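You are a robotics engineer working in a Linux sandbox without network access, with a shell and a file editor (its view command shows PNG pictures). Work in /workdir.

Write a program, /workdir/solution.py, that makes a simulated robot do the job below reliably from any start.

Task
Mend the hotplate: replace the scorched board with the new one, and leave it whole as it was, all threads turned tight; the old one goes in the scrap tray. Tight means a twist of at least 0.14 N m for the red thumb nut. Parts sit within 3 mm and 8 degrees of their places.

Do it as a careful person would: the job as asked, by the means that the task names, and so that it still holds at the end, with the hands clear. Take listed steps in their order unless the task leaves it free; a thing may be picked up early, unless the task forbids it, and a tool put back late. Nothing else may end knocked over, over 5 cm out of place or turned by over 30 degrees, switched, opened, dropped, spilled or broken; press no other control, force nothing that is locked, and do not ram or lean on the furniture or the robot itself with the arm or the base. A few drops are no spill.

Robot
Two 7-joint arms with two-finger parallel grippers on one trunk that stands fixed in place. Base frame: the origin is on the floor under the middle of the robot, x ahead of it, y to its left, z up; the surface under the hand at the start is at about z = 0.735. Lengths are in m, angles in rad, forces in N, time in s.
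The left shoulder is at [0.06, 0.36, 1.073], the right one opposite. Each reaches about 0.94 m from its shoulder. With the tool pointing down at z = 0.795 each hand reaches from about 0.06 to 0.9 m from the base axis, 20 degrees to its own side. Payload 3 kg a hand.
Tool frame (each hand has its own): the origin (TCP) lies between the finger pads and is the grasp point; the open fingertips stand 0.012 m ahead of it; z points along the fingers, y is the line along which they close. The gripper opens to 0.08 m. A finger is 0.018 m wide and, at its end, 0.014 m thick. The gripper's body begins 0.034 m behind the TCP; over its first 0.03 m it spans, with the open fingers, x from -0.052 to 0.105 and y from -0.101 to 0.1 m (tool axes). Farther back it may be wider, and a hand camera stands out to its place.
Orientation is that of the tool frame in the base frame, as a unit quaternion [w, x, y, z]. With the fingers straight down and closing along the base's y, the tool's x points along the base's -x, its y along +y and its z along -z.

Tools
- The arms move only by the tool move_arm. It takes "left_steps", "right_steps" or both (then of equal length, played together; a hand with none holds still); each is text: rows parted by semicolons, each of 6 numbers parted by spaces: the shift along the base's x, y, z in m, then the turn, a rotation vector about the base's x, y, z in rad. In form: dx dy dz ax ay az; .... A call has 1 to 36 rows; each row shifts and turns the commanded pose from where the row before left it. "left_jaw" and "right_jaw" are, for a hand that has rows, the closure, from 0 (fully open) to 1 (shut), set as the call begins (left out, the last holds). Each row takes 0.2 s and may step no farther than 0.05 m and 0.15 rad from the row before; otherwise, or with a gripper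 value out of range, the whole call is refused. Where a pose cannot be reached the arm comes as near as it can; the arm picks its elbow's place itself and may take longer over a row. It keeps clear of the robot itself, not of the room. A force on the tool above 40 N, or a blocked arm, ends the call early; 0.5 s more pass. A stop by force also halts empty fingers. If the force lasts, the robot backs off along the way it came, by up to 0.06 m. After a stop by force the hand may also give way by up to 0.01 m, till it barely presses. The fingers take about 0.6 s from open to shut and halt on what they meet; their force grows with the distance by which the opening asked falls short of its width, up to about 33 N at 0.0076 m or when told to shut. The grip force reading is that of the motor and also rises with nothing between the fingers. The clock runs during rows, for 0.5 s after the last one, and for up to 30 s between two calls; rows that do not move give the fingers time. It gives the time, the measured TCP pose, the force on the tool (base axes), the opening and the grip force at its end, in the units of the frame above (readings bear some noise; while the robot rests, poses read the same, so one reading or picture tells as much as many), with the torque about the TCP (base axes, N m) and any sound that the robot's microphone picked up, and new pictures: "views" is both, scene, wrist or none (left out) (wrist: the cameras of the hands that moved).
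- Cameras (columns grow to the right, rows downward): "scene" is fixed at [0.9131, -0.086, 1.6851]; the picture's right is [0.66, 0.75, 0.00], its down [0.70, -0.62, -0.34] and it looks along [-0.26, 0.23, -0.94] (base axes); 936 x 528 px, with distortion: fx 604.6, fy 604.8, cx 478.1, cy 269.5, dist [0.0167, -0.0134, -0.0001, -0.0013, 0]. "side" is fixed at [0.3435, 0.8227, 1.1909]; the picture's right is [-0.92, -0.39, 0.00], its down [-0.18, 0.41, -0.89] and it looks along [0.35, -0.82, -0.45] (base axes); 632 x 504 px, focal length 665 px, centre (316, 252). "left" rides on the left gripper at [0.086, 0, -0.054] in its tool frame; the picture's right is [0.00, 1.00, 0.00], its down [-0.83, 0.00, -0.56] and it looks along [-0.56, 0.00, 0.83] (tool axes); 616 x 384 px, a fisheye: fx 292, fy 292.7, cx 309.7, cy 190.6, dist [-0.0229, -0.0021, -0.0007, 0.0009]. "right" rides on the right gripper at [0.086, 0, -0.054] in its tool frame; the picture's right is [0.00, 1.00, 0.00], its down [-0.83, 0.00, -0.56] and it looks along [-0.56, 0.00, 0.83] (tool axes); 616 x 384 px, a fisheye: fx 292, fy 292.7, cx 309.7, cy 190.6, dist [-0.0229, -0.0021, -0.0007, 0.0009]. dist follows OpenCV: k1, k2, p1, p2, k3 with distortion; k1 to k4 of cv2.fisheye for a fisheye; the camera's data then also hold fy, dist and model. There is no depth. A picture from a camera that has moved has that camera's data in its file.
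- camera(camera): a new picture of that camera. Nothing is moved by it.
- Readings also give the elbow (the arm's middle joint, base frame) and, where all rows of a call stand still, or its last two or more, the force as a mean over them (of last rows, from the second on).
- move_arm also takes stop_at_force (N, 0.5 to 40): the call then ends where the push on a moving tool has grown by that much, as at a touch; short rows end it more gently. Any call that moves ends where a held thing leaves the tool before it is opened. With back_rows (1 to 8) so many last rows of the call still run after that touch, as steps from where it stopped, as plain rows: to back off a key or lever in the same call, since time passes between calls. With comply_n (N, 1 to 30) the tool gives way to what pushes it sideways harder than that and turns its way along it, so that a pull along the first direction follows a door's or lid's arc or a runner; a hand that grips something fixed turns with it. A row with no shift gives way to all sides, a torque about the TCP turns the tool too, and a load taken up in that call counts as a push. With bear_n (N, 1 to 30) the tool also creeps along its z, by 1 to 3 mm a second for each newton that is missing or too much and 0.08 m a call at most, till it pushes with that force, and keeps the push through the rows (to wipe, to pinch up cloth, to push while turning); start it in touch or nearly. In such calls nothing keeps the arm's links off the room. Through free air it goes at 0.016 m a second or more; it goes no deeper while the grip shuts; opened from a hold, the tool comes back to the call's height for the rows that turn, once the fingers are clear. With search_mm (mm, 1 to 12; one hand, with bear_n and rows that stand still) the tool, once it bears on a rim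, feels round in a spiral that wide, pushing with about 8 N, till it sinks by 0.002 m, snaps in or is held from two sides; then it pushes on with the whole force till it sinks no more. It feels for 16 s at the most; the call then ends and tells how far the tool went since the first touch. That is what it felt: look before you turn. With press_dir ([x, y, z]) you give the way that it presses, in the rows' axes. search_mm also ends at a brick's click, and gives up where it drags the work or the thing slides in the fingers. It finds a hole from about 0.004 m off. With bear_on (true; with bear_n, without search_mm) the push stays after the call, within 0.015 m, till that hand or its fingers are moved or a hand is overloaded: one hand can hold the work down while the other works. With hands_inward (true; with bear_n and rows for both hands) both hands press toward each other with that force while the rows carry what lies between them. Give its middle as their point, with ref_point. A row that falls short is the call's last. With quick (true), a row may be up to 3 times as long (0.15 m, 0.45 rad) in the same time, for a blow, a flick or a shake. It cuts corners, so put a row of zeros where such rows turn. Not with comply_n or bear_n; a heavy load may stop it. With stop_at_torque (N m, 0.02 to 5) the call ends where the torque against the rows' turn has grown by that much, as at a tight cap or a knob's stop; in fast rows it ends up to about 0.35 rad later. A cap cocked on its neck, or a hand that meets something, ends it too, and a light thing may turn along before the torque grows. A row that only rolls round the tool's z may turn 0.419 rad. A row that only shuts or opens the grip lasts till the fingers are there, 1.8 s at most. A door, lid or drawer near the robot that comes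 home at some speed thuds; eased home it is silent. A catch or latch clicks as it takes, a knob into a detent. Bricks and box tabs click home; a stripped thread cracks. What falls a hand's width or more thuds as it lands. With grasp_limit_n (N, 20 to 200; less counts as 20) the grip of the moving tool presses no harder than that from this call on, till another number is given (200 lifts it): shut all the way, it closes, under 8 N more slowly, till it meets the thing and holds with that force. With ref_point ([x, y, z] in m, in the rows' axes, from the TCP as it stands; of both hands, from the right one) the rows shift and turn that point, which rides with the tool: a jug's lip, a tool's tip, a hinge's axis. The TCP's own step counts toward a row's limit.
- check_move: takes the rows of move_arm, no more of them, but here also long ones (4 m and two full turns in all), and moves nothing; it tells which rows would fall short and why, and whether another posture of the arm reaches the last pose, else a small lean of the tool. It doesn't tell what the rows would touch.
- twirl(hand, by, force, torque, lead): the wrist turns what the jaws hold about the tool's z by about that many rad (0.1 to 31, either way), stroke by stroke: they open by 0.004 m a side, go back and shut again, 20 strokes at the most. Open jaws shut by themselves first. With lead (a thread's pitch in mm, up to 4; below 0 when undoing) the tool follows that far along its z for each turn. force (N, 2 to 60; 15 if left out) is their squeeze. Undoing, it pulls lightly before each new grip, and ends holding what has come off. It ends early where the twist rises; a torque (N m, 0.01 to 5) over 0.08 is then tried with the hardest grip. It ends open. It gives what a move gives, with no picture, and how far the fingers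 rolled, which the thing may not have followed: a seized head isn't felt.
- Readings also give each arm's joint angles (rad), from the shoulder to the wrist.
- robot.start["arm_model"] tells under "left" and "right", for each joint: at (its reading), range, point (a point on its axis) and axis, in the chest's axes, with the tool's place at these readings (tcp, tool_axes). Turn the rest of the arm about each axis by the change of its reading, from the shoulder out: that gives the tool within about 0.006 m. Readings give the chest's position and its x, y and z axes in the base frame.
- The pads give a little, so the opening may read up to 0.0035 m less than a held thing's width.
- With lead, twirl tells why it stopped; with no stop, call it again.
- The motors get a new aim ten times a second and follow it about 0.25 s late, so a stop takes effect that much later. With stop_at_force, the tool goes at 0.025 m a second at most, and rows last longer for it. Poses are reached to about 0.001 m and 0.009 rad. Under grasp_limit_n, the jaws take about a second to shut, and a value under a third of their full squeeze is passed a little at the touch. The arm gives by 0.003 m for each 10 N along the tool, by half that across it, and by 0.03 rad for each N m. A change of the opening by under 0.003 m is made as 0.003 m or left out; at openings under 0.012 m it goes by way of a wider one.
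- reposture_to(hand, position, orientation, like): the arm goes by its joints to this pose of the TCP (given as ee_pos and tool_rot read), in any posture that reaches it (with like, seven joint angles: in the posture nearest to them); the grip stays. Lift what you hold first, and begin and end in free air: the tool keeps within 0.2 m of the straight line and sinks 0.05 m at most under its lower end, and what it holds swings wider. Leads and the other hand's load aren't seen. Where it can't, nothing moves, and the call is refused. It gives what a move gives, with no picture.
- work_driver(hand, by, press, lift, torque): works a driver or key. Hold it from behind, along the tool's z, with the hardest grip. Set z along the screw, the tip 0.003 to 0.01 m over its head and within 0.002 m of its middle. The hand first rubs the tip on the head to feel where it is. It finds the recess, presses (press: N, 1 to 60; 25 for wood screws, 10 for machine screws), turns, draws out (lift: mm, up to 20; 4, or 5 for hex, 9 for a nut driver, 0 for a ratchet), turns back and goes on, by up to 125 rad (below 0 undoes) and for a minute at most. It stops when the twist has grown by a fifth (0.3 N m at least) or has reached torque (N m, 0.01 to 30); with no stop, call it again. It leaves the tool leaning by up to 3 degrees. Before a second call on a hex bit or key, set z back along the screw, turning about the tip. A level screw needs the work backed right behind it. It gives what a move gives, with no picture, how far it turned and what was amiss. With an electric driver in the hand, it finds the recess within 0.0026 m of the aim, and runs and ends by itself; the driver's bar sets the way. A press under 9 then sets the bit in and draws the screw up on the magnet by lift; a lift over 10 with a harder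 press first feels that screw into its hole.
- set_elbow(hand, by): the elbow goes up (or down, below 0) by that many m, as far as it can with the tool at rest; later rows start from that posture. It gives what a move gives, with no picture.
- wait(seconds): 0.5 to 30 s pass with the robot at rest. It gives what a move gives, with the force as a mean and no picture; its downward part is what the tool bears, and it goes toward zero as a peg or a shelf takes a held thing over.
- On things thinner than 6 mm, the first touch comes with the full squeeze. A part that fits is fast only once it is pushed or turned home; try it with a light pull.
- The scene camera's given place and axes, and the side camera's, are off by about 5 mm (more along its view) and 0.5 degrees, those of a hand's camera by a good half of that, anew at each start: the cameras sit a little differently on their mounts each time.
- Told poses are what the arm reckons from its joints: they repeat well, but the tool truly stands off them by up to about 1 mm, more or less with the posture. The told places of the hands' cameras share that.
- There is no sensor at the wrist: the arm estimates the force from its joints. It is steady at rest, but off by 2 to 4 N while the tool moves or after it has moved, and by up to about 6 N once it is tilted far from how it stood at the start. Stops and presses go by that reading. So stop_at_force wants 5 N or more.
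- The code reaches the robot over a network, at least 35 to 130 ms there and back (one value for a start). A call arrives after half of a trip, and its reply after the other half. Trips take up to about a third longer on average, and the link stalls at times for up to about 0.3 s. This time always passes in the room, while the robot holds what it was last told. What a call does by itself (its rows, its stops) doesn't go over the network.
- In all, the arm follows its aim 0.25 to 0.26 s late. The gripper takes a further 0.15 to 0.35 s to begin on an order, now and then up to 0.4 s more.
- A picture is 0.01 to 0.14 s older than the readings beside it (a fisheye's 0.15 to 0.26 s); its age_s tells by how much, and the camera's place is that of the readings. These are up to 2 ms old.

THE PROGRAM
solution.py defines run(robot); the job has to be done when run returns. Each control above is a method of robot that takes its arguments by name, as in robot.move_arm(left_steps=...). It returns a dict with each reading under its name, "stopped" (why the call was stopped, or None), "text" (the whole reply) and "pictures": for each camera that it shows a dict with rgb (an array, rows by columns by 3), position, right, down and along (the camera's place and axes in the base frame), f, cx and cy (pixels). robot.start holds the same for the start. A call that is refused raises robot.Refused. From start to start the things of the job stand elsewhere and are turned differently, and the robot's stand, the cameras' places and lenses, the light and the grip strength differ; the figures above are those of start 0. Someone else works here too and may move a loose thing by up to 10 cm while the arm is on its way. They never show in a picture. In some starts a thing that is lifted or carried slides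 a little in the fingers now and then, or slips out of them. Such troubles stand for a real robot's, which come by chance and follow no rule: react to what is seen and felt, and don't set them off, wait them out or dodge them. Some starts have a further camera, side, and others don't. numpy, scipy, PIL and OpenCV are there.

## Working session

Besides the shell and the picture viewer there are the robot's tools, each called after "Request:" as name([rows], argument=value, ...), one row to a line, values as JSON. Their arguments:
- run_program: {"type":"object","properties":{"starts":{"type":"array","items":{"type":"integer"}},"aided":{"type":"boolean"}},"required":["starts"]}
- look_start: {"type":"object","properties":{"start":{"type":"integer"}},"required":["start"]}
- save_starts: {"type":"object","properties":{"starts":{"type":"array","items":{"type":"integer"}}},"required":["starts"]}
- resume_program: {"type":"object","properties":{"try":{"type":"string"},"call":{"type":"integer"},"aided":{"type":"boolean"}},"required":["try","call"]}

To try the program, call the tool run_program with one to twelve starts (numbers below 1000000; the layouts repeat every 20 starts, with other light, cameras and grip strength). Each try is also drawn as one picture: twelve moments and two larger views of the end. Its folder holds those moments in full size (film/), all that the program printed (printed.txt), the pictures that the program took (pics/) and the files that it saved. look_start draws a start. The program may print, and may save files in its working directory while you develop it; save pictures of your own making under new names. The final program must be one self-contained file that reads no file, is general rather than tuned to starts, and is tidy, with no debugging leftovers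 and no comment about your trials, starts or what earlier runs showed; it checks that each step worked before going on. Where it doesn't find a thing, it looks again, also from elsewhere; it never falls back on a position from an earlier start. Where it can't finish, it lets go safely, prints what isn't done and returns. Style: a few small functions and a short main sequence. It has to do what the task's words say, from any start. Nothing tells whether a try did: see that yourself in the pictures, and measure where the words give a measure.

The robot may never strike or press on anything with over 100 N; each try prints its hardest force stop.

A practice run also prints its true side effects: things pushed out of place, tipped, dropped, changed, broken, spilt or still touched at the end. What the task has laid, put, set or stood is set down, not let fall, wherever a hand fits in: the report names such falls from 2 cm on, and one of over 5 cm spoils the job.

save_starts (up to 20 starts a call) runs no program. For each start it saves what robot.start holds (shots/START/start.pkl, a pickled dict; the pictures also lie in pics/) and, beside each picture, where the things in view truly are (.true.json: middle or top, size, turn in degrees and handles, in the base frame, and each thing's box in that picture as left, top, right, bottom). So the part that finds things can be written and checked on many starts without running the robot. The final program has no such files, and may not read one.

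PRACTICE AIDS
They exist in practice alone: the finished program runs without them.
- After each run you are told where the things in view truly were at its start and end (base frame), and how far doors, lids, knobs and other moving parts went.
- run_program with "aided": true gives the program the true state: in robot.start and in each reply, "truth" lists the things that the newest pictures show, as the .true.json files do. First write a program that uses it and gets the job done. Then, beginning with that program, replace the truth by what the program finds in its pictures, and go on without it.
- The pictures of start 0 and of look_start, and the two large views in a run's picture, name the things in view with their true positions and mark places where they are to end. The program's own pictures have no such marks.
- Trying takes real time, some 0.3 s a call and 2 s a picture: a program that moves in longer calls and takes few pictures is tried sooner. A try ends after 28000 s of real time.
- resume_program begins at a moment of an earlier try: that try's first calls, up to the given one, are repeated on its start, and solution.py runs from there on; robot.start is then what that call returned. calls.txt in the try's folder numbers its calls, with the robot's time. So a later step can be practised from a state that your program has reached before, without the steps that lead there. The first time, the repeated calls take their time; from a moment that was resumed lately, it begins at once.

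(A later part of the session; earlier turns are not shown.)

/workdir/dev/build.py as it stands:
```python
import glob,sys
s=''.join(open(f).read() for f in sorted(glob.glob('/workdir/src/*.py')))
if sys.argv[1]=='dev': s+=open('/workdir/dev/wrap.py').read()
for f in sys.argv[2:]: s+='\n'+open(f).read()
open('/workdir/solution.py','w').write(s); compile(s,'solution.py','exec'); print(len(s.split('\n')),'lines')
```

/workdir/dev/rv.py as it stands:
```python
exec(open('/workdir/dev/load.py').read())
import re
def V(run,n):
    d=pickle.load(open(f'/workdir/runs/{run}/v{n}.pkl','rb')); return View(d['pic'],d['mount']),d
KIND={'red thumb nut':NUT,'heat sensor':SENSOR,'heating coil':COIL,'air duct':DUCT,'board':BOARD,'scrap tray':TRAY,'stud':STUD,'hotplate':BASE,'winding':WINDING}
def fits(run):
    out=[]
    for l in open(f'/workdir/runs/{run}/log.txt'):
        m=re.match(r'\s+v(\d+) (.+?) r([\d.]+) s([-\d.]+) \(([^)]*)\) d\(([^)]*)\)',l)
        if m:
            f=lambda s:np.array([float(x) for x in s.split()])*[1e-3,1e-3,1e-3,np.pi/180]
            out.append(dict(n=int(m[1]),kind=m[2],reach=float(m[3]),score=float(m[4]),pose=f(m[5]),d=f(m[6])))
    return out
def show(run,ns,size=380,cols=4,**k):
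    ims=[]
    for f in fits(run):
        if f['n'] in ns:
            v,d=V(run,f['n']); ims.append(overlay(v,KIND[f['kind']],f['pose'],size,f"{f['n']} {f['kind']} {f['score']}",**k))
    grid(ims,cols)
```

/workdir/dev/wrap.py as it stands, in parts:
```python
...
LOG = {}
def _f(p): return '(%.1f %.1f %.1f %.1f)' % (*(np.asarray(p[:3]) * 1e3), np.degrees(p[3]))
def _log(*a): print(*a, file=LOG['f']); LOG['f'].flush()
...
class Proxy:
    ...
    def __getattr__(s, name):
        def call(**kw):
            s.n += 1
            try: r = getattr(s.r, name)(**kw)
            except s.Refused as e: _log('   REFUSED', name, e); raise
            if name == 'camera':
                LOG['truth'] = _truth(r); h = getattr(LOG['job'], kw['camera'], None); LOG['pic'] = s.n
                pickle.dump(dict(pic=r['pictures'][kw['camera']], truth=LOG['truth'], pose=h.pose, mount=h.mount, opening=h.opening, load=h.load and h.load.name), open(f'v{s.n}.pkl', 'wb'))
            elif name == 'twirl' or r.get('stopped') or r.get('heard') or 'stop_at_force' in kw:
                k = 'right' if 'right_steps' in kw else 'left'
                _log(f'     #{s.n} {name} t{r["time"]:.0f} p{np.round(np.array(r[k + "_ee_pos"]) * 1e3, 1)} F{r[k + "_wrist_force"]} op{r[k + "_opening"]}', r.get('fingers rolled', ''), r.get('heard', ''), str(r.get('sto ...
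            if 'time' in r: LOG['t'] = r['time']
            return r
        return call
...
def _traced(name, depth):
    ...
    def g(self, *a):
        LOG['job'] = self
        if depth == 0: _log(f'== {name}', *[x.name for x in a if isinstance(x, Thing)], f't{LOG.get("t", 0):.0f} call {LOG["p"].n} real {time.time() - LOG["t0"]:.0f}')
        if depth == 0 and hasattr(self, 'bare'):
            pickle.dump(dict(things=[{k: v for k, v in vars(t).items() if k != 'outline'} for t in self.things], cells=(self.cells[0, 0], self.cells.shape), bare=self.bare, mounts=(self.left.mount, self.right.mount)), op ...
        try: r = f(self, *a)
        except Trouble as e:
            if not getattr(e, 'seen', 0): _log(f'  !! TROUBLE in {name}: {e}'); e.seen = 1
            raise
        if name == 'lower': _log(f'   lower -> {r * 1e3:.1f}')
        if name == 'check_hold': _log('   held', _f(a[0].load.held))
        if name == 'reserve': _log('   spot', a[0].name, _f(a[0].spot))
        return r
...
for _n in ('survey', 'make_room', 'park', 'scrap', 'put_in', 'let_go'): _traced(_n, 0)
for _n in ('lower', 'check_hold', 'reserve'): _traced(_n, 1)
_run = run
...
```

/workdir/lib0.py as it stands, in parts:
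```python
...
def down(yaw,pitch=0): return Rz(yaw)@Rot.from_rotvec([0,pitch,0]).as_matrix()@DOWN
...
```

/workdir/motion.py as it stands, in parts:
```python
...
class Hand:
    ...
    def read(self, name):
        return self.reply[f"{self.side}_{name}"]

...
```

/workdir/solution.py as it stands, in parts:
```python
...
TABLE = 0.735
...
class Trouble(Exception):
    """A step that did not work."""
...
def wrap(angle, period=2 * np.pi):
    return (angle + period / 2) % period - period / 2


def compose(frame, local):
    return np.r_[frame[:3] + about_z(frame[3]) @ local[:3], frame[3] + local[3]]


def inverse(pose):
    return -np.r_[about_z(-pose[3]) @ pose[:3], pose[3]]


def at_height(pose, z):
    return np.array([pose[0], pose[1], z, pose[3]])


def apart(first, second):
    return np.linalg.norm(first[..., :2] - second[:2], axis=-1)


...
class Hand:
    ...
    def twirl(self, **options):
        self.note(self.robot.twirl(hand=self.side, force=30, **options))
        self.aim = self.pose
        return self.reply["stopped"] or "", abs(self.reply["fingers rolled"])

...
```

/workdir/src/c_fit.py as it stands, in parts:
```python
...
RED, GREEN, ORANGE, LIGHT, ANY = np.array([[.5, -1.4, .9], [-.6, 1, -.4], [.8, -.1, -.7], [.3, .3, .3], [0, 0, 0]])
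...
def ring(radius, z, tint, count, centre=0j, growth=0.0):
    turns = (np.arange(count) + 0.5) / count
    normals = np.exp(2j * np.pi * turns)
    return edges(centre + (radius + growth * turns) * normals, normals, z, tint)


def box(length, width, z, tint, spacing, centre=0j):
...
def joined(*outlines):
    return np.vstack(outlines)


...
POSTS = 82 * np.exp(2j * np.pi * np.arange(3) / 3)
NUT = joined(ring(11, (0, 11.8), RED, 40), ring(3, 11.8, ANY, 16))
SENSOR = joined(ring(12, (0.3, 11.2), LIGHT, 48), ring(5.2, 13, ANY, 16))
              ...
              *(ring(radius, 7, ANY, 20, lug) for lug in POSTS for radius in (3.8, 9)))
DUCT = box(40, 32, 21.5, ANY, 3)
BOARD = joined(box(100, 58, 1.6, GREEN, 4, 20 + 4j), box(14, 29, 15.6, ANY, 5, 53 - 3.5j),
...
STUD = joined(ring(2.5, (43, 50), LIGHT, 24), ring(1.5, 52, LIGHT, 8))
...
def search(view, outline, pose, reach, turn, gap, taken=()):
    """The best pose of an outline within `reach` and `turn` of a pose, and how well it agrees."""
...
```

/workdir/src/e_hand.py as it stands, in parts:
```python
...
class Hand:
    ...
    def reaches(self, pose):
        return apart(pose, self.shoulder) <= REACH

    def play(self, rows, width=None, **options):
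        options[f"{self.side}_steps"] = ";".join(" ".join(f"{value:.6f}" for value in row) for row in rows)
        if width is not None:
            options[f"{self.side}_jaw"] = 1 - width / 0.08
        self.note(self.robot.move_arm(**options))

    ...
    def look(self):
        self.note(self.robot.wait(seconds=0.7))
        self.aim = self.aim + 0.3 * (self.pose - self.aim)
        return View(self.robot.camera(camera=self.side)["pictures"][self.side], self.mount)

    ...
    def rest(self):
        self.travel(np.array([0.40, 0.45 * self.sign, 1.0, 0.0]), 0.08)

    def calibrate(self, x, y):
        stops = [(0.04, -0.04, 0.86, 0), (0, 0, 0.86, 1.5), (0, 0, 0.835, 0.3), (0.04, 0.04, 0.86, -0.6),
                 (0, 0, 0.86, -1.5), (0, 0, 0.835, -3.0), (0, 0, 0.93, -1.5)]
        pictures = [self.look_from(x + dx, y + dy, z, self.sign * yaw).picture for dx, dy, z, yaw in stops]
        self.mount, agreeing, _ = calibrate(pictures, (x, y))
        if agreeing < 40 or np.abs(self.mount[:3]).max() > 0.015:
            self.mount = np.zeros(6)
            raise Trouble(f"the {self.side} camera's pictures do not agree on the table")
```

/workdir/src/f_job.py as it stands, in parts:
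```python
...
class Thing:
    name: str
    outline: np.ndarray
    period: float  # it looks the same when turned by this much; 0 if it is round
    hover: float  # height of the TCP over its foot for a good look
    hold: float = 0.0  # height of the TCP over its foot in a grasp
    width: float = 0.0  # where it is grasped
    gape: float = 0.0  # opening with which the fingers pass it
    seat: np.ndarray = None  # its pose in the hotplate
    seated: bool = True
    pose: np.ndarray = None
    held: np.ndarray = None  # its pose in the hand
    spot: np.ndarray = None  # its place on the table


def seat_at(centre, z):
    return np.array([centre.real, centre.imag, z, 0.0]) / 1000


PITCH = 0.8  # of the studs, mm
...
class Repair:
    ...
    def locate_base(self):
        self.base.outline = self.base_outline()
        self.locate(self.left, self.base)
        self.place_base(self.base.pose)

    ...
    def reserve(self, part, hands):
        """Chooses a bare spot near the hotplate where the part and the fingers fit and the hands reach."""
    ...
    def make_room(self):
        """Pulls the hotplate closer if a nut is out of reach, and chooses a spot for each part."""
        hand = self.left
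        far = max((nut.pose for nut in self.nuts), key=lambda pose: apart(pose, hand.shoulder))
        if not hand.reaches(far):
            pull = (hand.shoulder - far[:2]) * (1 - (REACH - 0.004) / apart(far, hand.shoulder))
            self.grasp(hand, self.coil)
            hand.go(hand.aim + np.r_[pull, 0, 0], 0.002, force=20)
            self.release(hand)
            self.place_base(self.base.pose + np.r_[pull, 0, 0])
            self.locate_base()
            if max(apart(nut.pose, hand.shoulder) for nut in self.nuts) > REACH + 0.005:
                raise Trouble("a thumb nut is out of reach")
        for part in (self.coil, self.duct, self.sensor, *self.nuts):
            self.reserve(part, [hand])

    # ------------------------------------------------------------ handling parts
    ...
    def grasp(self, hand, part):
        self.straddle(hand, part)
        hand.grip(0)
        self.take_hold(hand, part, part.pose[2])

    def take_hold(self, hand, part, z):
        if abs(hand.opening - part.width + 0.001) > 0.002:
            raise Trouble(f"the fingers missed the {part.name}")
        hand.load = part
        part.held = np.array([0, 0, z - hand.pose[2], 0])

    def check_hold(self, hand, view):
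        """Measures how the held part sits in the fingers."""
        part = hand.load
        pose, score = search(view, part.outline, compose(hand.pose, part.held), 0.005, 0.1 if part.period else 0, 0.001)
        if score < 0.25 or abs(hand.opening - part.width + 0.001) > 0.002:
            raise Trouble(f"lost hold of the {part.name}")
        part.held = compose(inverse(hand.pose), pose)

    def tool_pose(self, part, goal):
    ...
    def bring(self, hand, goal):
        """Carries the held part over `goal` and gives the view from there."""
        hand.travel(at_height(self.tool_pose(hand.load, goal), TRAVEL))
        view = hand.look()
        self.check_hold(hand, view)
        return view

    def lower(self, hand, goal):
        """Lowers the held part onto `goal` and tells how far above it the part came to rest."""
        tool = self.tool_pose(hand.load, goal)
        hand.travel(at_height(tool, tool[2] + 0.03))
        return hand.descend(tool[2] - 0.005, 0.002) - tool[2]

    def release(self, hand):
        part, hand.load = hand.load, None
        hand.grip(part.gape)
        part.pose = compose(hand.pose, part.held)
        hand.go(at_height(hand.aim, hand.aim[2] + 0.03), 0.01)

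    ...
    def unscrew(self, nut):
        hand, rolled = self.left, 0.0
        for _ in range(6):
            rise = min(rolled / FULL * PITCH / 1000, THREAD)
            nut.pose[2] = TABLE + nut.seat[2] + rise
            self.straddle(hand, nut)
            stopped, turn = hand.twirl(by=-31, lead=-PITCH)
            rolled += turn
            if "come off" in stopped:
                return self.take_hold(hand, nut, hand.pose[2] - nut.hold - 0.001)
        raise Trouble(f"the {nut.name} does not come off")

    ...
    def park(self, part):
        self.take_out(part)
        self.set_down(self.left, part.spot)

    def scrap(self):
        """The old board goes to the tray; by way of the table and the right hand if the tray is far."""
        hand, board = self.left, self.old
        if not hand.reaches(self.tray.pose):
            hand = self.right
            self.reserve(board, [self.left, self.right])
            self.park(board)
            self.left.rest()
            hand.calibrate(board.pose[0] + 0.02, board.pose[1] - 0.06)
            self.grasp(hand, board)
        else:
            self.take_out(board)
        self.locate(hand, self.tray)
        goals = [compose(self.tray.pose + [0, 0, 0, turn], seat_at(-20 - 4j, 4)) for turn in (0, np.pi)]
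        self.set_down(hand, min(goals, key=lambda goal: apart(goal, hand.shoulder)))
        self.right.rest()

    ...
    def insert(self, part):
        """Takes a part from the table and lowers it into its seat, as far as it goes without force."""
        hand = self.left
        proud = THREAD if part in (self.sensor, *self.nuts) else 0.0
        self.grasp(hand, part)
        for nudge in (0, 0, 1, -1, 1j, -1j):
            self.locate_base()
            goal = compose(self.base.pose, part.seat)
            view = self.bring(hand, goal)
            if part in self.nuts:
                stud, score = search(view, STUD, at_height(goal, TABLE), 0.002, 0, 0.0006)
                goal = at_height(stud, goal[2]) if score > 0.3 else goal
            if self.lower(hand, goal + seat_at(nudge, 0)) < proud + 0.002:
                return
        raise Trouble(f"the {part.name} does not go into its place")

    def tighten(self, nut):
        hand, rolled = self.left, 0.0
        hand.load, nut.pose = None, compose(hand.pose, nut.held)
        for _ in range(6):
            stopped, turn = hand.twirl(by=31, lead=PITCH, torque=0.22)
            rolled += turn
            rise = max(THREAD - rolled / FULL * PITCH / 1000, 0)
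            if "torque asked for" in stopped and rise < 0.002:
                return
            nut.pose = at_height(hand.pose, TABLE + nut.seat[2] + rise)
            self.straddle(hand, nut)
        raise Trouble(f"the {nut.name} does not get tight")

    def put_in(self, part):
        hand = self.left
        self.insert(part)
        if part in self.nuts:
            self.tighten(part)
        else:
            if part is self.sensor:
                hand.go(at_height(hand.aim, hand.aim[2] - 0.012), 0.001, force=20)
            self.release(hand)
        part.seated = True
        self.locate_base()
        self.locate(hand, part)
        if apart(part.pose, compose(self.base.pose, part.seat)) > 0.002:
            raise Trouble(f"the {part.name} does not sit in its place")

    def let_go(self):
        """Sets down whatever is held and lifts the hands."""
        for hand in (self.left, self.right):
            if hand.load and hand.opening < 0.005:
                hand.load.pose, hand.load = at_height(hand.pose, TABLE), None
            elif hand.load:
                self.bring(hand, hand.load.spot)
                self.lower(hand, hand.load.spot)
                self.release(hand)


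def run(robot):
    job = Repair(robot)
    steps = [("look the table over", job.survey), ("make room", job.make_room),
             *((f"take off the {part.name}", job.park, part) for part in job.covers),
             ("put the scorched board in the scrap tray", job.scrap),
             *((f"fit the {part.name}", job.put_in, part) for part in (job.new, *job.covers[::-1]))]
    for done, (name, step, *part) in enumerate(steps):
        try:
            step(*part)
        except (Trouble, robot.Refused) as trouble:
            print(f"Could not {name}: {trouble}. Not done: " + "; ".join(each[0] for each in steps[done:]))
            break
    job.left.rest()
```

View /workdir/dev/a.png

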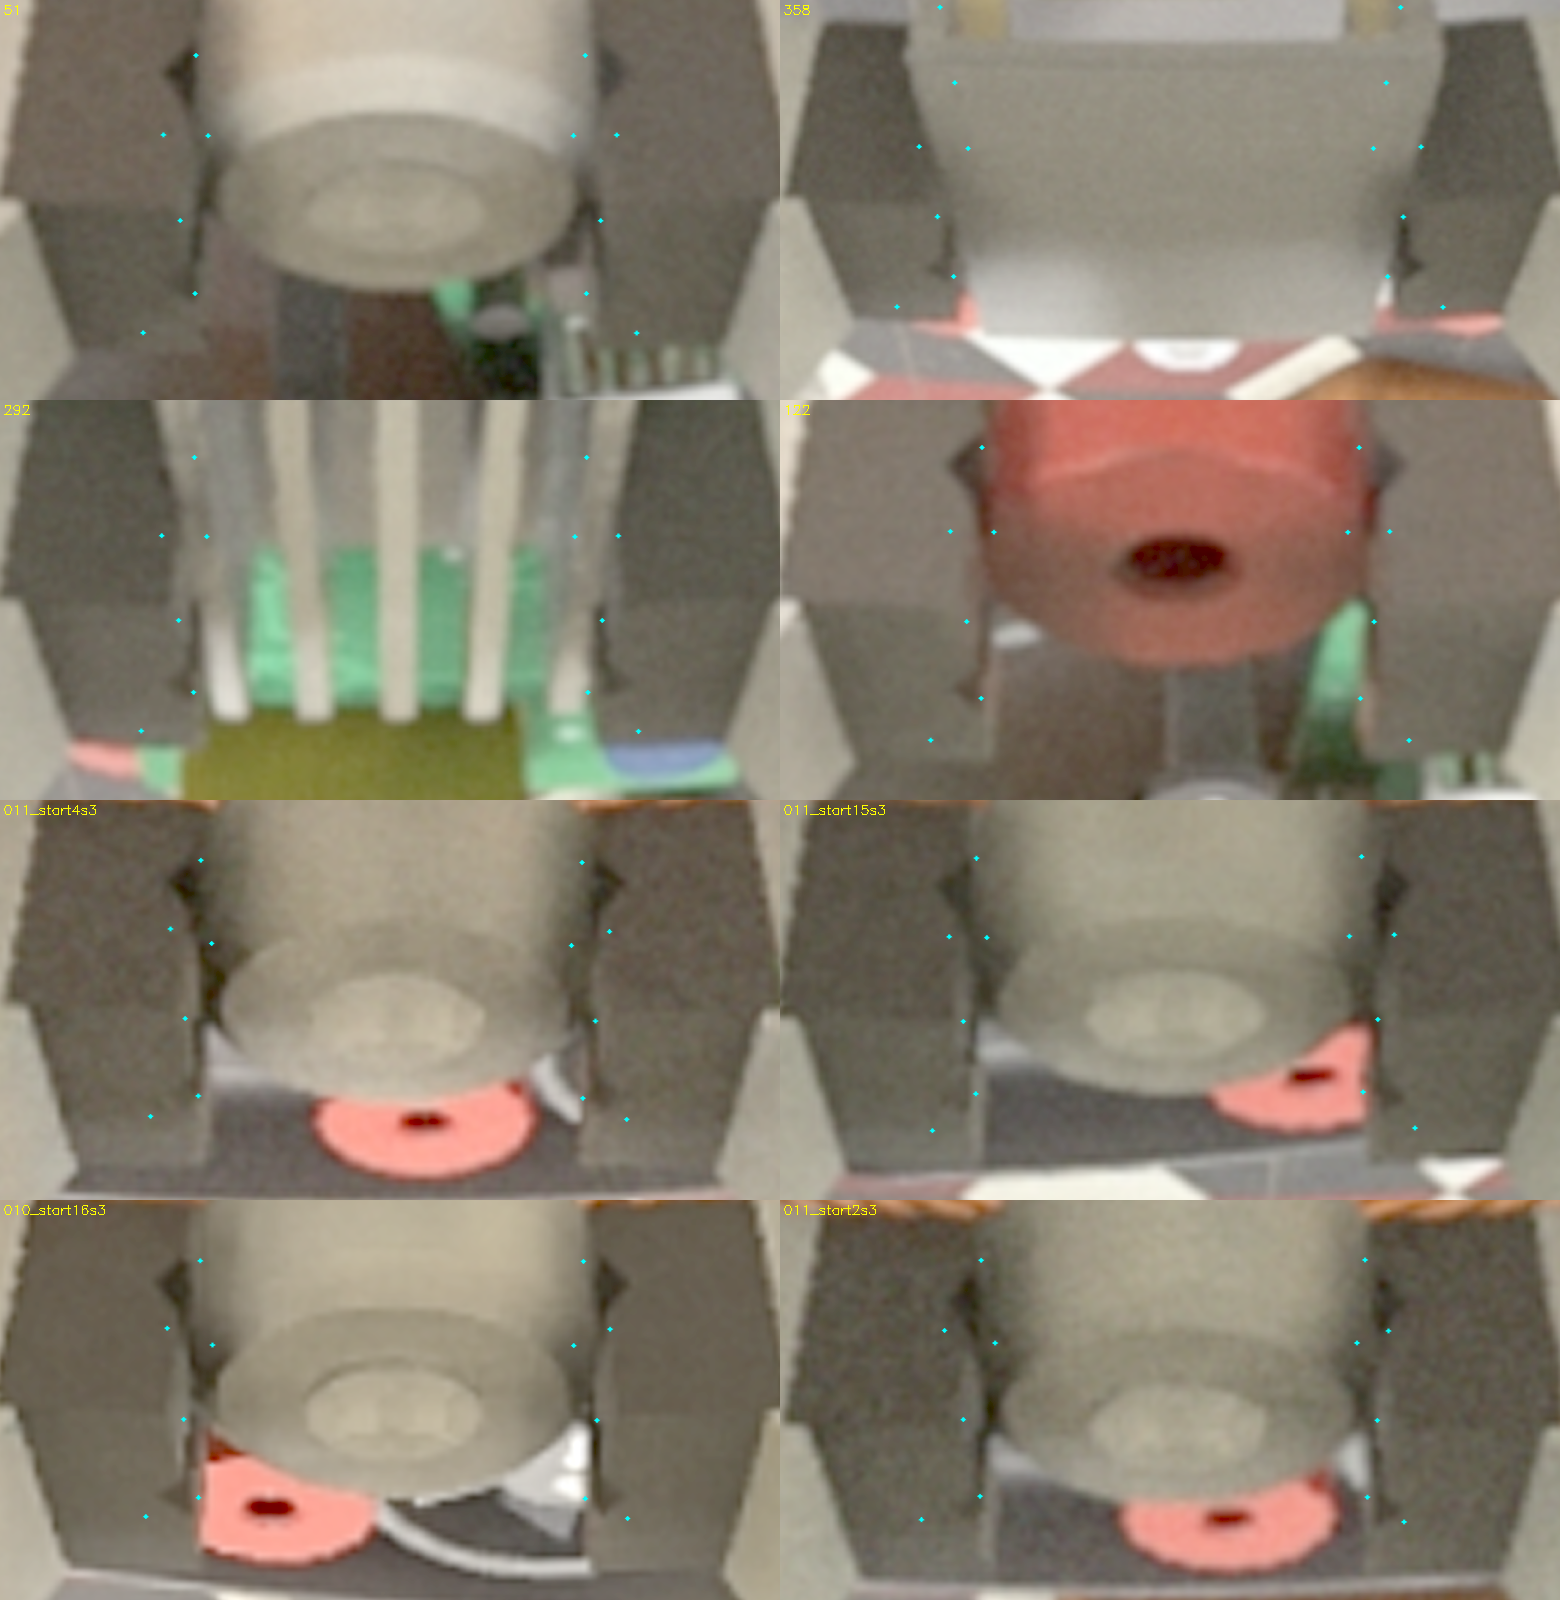

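```bash
cd /workdir
python3 -c "
exec(open('dev/rv.py').read())
F=[f for f in fits('014_start7') if f['kind']=='red thumb nut']
for zl in (0,1,2,2.5,3,3.5,4):
  for r in (10.5,11):
    o=joined(ring(r,(zl,11.8),RED,40),ring(3,11.8,ANY,16)); out=[]
    for f in F:
        v,d=V('014_start7',f['n']); p,s=search(v,o,f['pose'],0.004,0,0.001)
        fw=(p-f['pose'])[:2]@[np.cos(p[3]),np.sin(p[3])]
        out.append('%d:%.2f/%.1f'%(f['n'],s,fw*1e3))
    print(zl,r,' '.join(out))
show('014_start7',[66,73,80,94,129,166,101,136],size=400)
"
```

```text
0 10.5 66:0.64/0.0 73:0.66/0.4 80:0.68/-0.0 87:0.39/1.9 94:0.60/0.2 101:0.67/-0.2 108:0.68/-0.0 115:0.68/-0.0 122:0.43/0.2 129:0.59/0.4 136:0.69/-0.1 143:0.69/0.1 150:0.69/0.3 158:0.40/1.8 166:0.58/0.1
0 11 66:0.62/0.0 73:0.62/0.1 80:0.66/0.0 87:0.34/-0.0 94:0.56/-0.0 101:0.65/-0.0 108:0.66/0.0 115:0.65/-0.0 122:0.36/-0.1 129:0.54/-0.1 136:0.66/-0.1 143:0.66/0.0 150:0.66/0.1 158:0.35/0.0 166:0.54/-0.0
1 10.5 66:0.66/-0.7 73:0.68/0.1 80:0.70/-0.2 87:0.44/1.3 94:0.62/0.1 101:0.68/-0.9 108:0.69/-0.3 115:0.69/-0.1 122:0.49/-0.8 129:0.61/0.2 136:0.70/-0.8 143:0.71/-0.2 150:0.70/0.1 158:0.47/1.2 166:0.59/-0.1
1 11 66:0.64/-0.7 73:0.66/0.2 80:0.69/-0.1 87:0.40/1.5 94:0.60/0.1 101:0.67/-0.8 108:0.68/-0.3 115:0.68/-0.2 122:0.45/-0.7 129:0.59/0.1 136:0.69/-0.7 143:0.69/-0.2 150:0.69/-0.0 158:0.43/1.4 166:0.58/-0.1
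2 10.5 66:0.67/-0.9 73:0.68/-0.2 80:0.71/-0.5 87:0.47/0.6 94:0.62/-0.2 101:0.69/-1.2 108:0.69/-0.5 115:0.70/-0.3 122:0.52/-1.5 129:0.62/-0.0 136:0.71/-0.9 143:0.71/-0.5 150:0.71/-0.2 158:0.49/0.6 166:0.60/-0.2
2 11 66:0.67/-0.8 73:0.68/-0.1 80:0.71/-0.4 87:0.45/0.8 94:0.62/-0.1 101:0.69/-1.1 108:0.70/-0.6 115:0.70/-0.4 122:0.51/-1.3 129:0.62/-0.0 136:0.71/-0.8 143:0.71/-0.4 150:0.71/-0.2 158:0.48/0.5 166:0.60/-0.3
2.5 10.5 66:0.67/-1.1 73:0.68/-0.2 80:0.70/-0.7 87:0.47/0.2 94:0.62/-0.3 101:0.69/-1.3 108:0.69/-0.6 115:0.70/-0.4 122:0.52/-1.7 129:0.62/-0.1 136:0.71/-1.1 143:0.71/-0.5 150:0.70/-0.4 158:0.48/0.1 166:0.60/-0.4
2.5 11 66:0.67/-0.9 73:0.69/-0.2 80:0.71/-0.6 87:0.47/0.5 94:0.63/-0.3 101:0.70/-1.2 108:0.70/-0.6 115:0.70/-0.6 122:0.52/-1.6 129:0.63/-0.1 136:0.72/-1.0 143:0.71/-0.6 150:0.71/-0.3 158:0.49/0.4 166:0.61/-0.3
3 10.5 66:0.67/-1.2 73:0.68/-0.4 80:0.70/-0.8 87:0.46/-0.1 94:0.62/-0.4 101:0.69/-1.4 108:0.68/-0.9 115:0.69/-0.6 122:0.51/-2.3 129:0.62/-0.3 136:0.71/-1.2 143:0.70/-0.6 150:0.70/-0.6 158:0.47/-0.1 166:0.60/-0.6
3 11 66:0.68/-1.1 73:0.69/-0.4 80:0.71/-0.7 87:0.48/-0.1 94:0.63/-0.4 101:0.70/-1.3 108:0.70/-0.8 115:0.70/-0.7 122:0.52/-1.8 129:0.63/-0.2 136:0.72/-1.2 143:0.72/-0.6 150:0.72/-0.5 158:0.49/-0.0 166:0.61/-0.6
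3.5 10.5 66:0.66/-1.3 73:0.67/-0.5 80:0.70/-0.9 87:0.45/-0.4 94:0.61/-0.6 101:0.68/-1.5 108:0.68/-1.0 115:0.69/-0.8 122:0.49/-2.4 129:0.62/-0.3 136:0.70/-1.3 143:0.69/-0.8 150:0.69/-0.7 158:0.45/-0.5 166:0.59/-0.6
3.5 11 66:0.68/-1.2 73:0.69/-0.5 80:0.71/-0.9 87:0.48/-0.2 94:0.63/-0.6 101:0.70/-1.5 108:0.70/-0.9 115:0.70/-0.8 122:0.52/-2.3 129:0.64/-0.3 136:0.72/-1.2 143:0.71/-0.7 150:0.72/-0.6 158:0.49/-0.2 166:0.61/-0.7
4 10.5 66:0.66/-1.5 73:0.67/-0.7 80:0.69/-1.0 87:0.43/-0.8 94:0.61/-0.5 101:0.67/-1.7 108:0.67/-1.0 115:0.68/-0.9 122:0.47/-2.8 129:0.62/-0.5 136:0.69/-1.4 143:0.68/-1.0 150:0.69/-0.8 158:0.42/-0.8 166:0.58/-0.8
4 11 66:0.68/-1.4 73:0.69/-0.7 80:0.71/-1.0 87:0.47/-0.5 94:0.63/-0.7 101:0.70/-1.7 108:0.70/-1.0 115:0.70/-0.9 122:0.51/-2.5 129:0.64/-0.5 136:0.72/-1.4 143:0.71/-0.9 150:0.71/-0.7 158:0.47/-0.6 166:0.61/-0.8
```

View /workdir/dev/a.png

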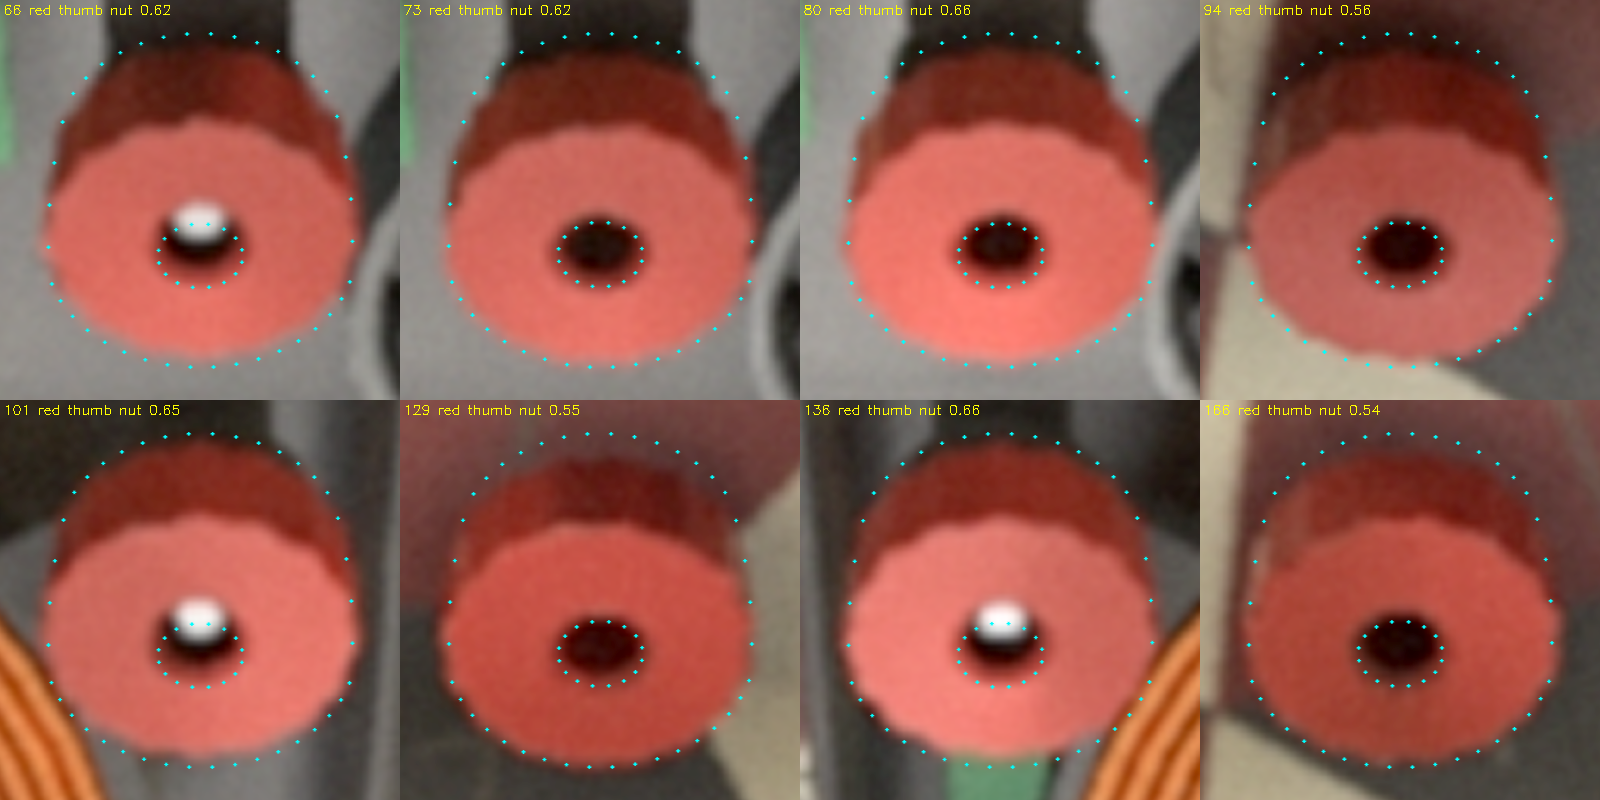

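```bash
cd /workdir; python3 - <<'E'
import re
def sub(f,a,b):
    s=open(f).read(); assert s.count(a)==1,(f,a,s.count(a)); open(f,'w').write(s.replace(a,b))
sub('src/c_fit.py','NUT = joined(ring(11, (0, 11.8), RED, 40)','NUT = joined(ring(10.8, (3, 11.8), RED, 40)')
sub('src/c_fit.py','DUCT = box(40, 32, 21.5, ANY, 3)','DUCT = box(40, 32, (20.3, 21.5), ANY, 3)')
sub('src/e_hand.py','(0, 0, 0.835, 0.3)','(0, 0, 0.805, 0.3)')
sub('src/e_hand.py','(0, 0, 0.835, -3.0)','(0, 0, 0.805, -3.0)')
J='src/f_job.py'
sub(J,'''    held: np.ndarray = None  # its pose in the hand
''','''    held: np.ndarray = None  # its pose in the hand
    seen: np.ndarray = None  # the same as the camera showed it, to tell a slide by
''')
sub(J,'''        for part in (self.coil, self.duct, self.sensor, *self.nuts):
            self.reserve(part, [hand])
''','''        self.reserve(self.coil, [hand])
        self.reserve(self.old, [hand] if hand.reaches(self.tray.pose) else [hand, self.right])
        for part in (self.duct, self.sensor, *self.nuts):
            self.reserve(part, [hand])
''')
sub(J,'''        self.take_hold(hand, part, part.pose[2])

    def take_hold(self, hand, part, z):
        if abs(hand.opening - part.width + 0.001) > 0.002:
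            raise Trouble(f"the fingers missed the {part.name}")
        hand.load = part
        part.held = np.array([0, 0, z - hand.pose[2], 0])

    def check_hold(self, hand, view):
        """Measures how the held part sits in the fingers."""
        part = hand.load
        pose, score = search(view, part.outline, compose(hand.pose, part.held), 0.005, 0.1 if part.period else 0, 0.001)
        if score < 0.25 or abs(hand.opening - part.width + 0.001) > 0.002:
            raise Trouble(f"lost hold of the {part.name}")
        part.held = compose(inverse(hand.pose), pose)
''','''        self.take_hold(hand, part)

    def take_hold(self, hand, part):
        """Notes how the part sits in the fingers, which have centred and squared it."""
        if not hand.holds(part):
            raise Trouble(f"the fingers missed the {part.name}")
        view = hand.look()
        hand.load, part.held = part, compose(inverse(hand.pose), part.pose) * [1, 0, 1, 0]
        part.seen = self.in_hand(hand, view)

    def in_hand(self, hand, view):
        part = hand.load
        pose, _ = search(view, part.outline, compose(hand.pose, part.held), 0.008, 0.1 if part.period else 0, 0.001)
        return compose(inverse(hand.pose), pose)

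    def check_hold(self, hand, view):
        """Tells how far the held part has slid in the fingers."""
        part = hand.load
        if not hand.holds(part):
            raise Trouble(f"lost hold of the {part.name}")
        return np.linalg.norm((self.in_hand(hand, view) - part.seen) * [1, 1, 1, 0.04])
''')
sub(J,'''        view = hand.look()
        self.check_hold(hand, view)
        return view
''','''        view = hand.look()
        return view, self.check_hold(hand, view)
''')
sub(J,'''                return self.take_hold(hand, nut, hand.pose[2] - nut.hold - 0.001)
''','''                nut.pose = hand.pose - [0, 0, nut.hold + 0.001, 0]
                return self.take_hold(hand, nut)
''')
sub(J,'''            self.reserve(board, [self.left, self.right])
            self.park(board)
''','''            self.park(board)
''')
sub(J,'''        for nudge in (0, 0, 1, -1, 1j, -1j):
            self.locate_base()
            goal = compose(self.base.pose, part.seat)
            view = self.bring(hand, goal)
            if part in self.nuts:
                stud, score = search(view, STUD, at_height(goal, TABLE), 0.002, 0, 0.0006)
                goal = at_height(stud, goal[2]) if score > 0.3 else goal
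            if self.lower(hand, goal + seat_at(nudge, 0)) < proud + 0.002:
                return
''','''        for nudge in (0, 1.3, -1.3, 1.3j, -1.3j):
            self.locate_base()
            goal = compose(self.base.pose, part.seat)
            view, slide = self.bring(hand, goal)
            if slide > 0.002:
                raise Trouble(f"the {part.name} slid in the fingers")
            if part in self.nuts:
                stud, score = search(view, STUD, at_height(goal, TABLE), 0.002, 0, 0.0006)
                goal = at_height(stud, goal[2]) if score > 0.3 else goal
            if self.lower(hand, compose(goal, seat_at(nudge, 0))) < proud + 0.002:
                return
''')
sub(J,'''        if apart(part.pose, compose(self.base.pose, part.seat)) > 0.002:
''','''        if apart(part.pose, compose(self.base.pose, part.seat)) > 0.0028:
''')
s=open(J).read()
s=s[:s.index('    def let_go(self):')]+'''    def let_go(self):
        """Sets down whatever is held; notes where a part that slipped out has come down."""
        for hand in (self.left, self.right):
            part = hand.load
            if part and not hand.holds(part):
                part.pose, hand.load = at_height(compose(hand.pose, part.held), TABLE), None
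            elif part:
                spot = part.spot if part.spot is not None else at_height(part.pose, TABLE)
                self.bring(hand, spot)
                self.lower(hand, spot)
                self.release(hand)
                part.pose[2] = TABLE

    def persist(self, step, *part):
        for tries_left in (2, 1, 0):
            try:
                return step(*part)
            except Trouble:
                self.let_go()
                if not tries_left:
                    raise


def run(robot):
    job = Repair(robot)
    steps = [("look the table over", job.survey), ("make room", job.make_room),
             *((f"take off the {part.name}", job.park, part) for part in job.covers),
             ("put the scorched board in the scrap tray", job.scrap),
             *((f"fit the {part.name}", job.put_in, part) for part in (job.new, *job.covers[::-1]))]
    for done, (name, *step) in enumerate(steps):
        try:
            job.persist(*step)
        except (Trouble, robot.Refused) as trouble:
            print(f"Could not {name}: {trouble}. Not done: " + "; ".join(each[0] for each in steps[done:]))
            break
    job.left.rest()
'''
open(J,'w').write(s)
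sub('src/e_hand.py','''    def play(self, rows''','''    def holds(self, part):
        return abs(self.opening - part.width + 0.001) < 0.002

    def play(self, rows''')
W='dev/wrap.py'
sub(W,'''        if name == 'check_hold': _log('   held', _f(a[0].load.held))
''','''        if name == 'check_hold': _log(f'   slide {r * 1e3:.1f}')
        if name == 'in_hand': _log('   seen', _f(r), 'held', _f(a[0].load.held))
''')
sub(W,"for _n in ('lower', 'check_hold', 'reserve')","for _n in ('lower', 'check_hold', 'reserve', 'in_hand')")
sub(W,'''            if 'time' in r: LOG['t'] = r['time']
''','''            if name == 'twirl': _log('        ', ' | '.join(l for l in r['text'].split('\\n') if l.startswith(('left_moment', 'twist', 'heard', 'left_grip'))))
            if 'time' in r: LOG['t'] = r['time']
''')
open(W,'a').write('''_persist = Repair.persist
RESUME = None
def persist(self, step, *part):
    LOG['k'] = LOG.get('k', -1) + 1; LOG['job'] = self
    if RESUME:
        if LOG['k'] < RESUME['k']: return
        if LOG['k'] == RESUME['k']:
            for t, d in zip(self.things, RESUME['things']): vars(t).update({k: d[k] for k in ('seated', 'pose', 'spot')})
            self.left.mount, self.right.mount = RESUME['mounts']; self.bare = RESUME['bare']
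            self.cells = RESUME['cells'][0] + np.stack(np.broadcast_arrays(*np.ogrid[:self.bare.shape[0], :self.bare.shape[1]], 0), -1) * 0.0015
    if hasattr(self, 'bare'):
        pickle.dump(dict(k=LOG['k'], things=[{k: v for k, v in vars(t).items() if k != 'outline'} for t in self.things], cells=(self.cells[0, 0], self.cells.shape), bare=self.bare, mounts=(self.left.mount, self.right.mount)), open(f'state{LOG["p"].n}.pkl', 'wb'))
    return _persist(self, step, *part)
Repair.persist = persist
''')
s=open(W).read()
i=s.index("        if depth == 0 and hasattr(self, 'bare'):"); j=s.index("        try: r = f(self, *a)")
open(W,'w').write(s[:i]+s[j:])
open('dev/build.py','w').write('''import glob,sys,zlib,base64
s=''.join(open(f).read() for f in sorted(glob.glob('/workdir/src/*.py')))
if sys.argv[1]=='dev': s+=open('/workdir/dev/wrap.py').read()
for f in sys.argv[2:]:
    if f.endswith('.pkl'): s+='\\nimport zlib,base64\\nRESUME=pickle.loads(zlib.decompress(base64.b64decode(%r)))\\n'%base64.b64encode(zlib.compress(open(f,'rb').read()))
    else: s+='\\n'+open(f).read()
open('/workdir/solution.py','w').write(s); compile(s,'solution.py','exec'); print(len(s.split('\\n')),'lines')
''')
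E
python3 dev/build.py dev; grep -n "twirl" runs/014_start7/calls.txt | head -3; grep -h -A14 "torque asked" runs/00*/log.txt runs/00*/printed.txt 2>/dev/null | head -30
```

```text
807 lines
69:69 159.3 s twirl
76:76 233.2 s twirl
83:83 265.2 s twirl
twirl t 423.2 p [0.5319, 0.1631, 0.7897] yaw 60.1 F [0.3, -0.6, 0.1] M [0.13, 0.0, 0.04] op 0.0338 g 0.1 q7 1.307 | the twist at the wrist rose to the torque asked for | ['fingers rolled: 0.035', 'strokes: 2']
the twist at the wrist rose to the torque asked for
    hotplate [0.598, 0.087, 0.766] -94.0 0 [0.735, 0.797]
      [([0.532, 0.163, 0.784], -165.0, 0)]
twirl t 435.9 p [0.5319, 0.1633, 0.7898] yaw 46.3 F [0.4, -0.1, 0.6] M [0.08, -0.02, -0.03] op 0.0328 g 0.0 q7 1.108 | the twist at the wrist rose to the torque asked for | ['fingers rolled: 0.017', 'strokes: 2']
the twist at the wrist rose to the torque asked for
    hotplate [0.598, 0.087, 0.766] -94.0 0 [0.735, 0.797]
      [([0.532, 0.163, 0.784], -178.0, 0)]
twirl t 447.6 p [0.5323, 0.1639, 0.7904] yaw -125.3 F [-0.6, -0.2, 0.2] M [0.01, 0.08, 0.01] op 0.0332 g 0.2 q7 -1.433 | None | ['fingers rolled: 3.002', 'strokes: 2']
None
    hotplate [0.598, 0.087, 0.766] -94.0 0 [0.735, 0.797]
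      [([0.532, 0.163, 0.784], 178.0, 0)]
```

```bash
cd /workdir; python3 - <<'E'
def sub(f,a,b):
    s=open(f).read(); assert s.count(a)==1,(f,a,s.count(a)); open(f,'w').write(s.replace(a,b))
sub('src/f_job.py','hand.twirl(by=31, lead=PITCH, torque=0.22)','hand.twirl(by=31, lead=PITCH, torque=0.22 if rolled < 45 else 0.17)')
open('dev/sub.py','w').write('''def sub(f,a,b):
    s=open(f).read(); assert s.count(a)==1,(f,a,s.count(a)); open(f,'w').write(s.replace(a,b))
''')
E
python3 dev/build.py dev; python3 -m pyflakes solution.py 2>&1 | head; nproc
```

```text
807 lines
python3.13: No module named pyflakes
2
```

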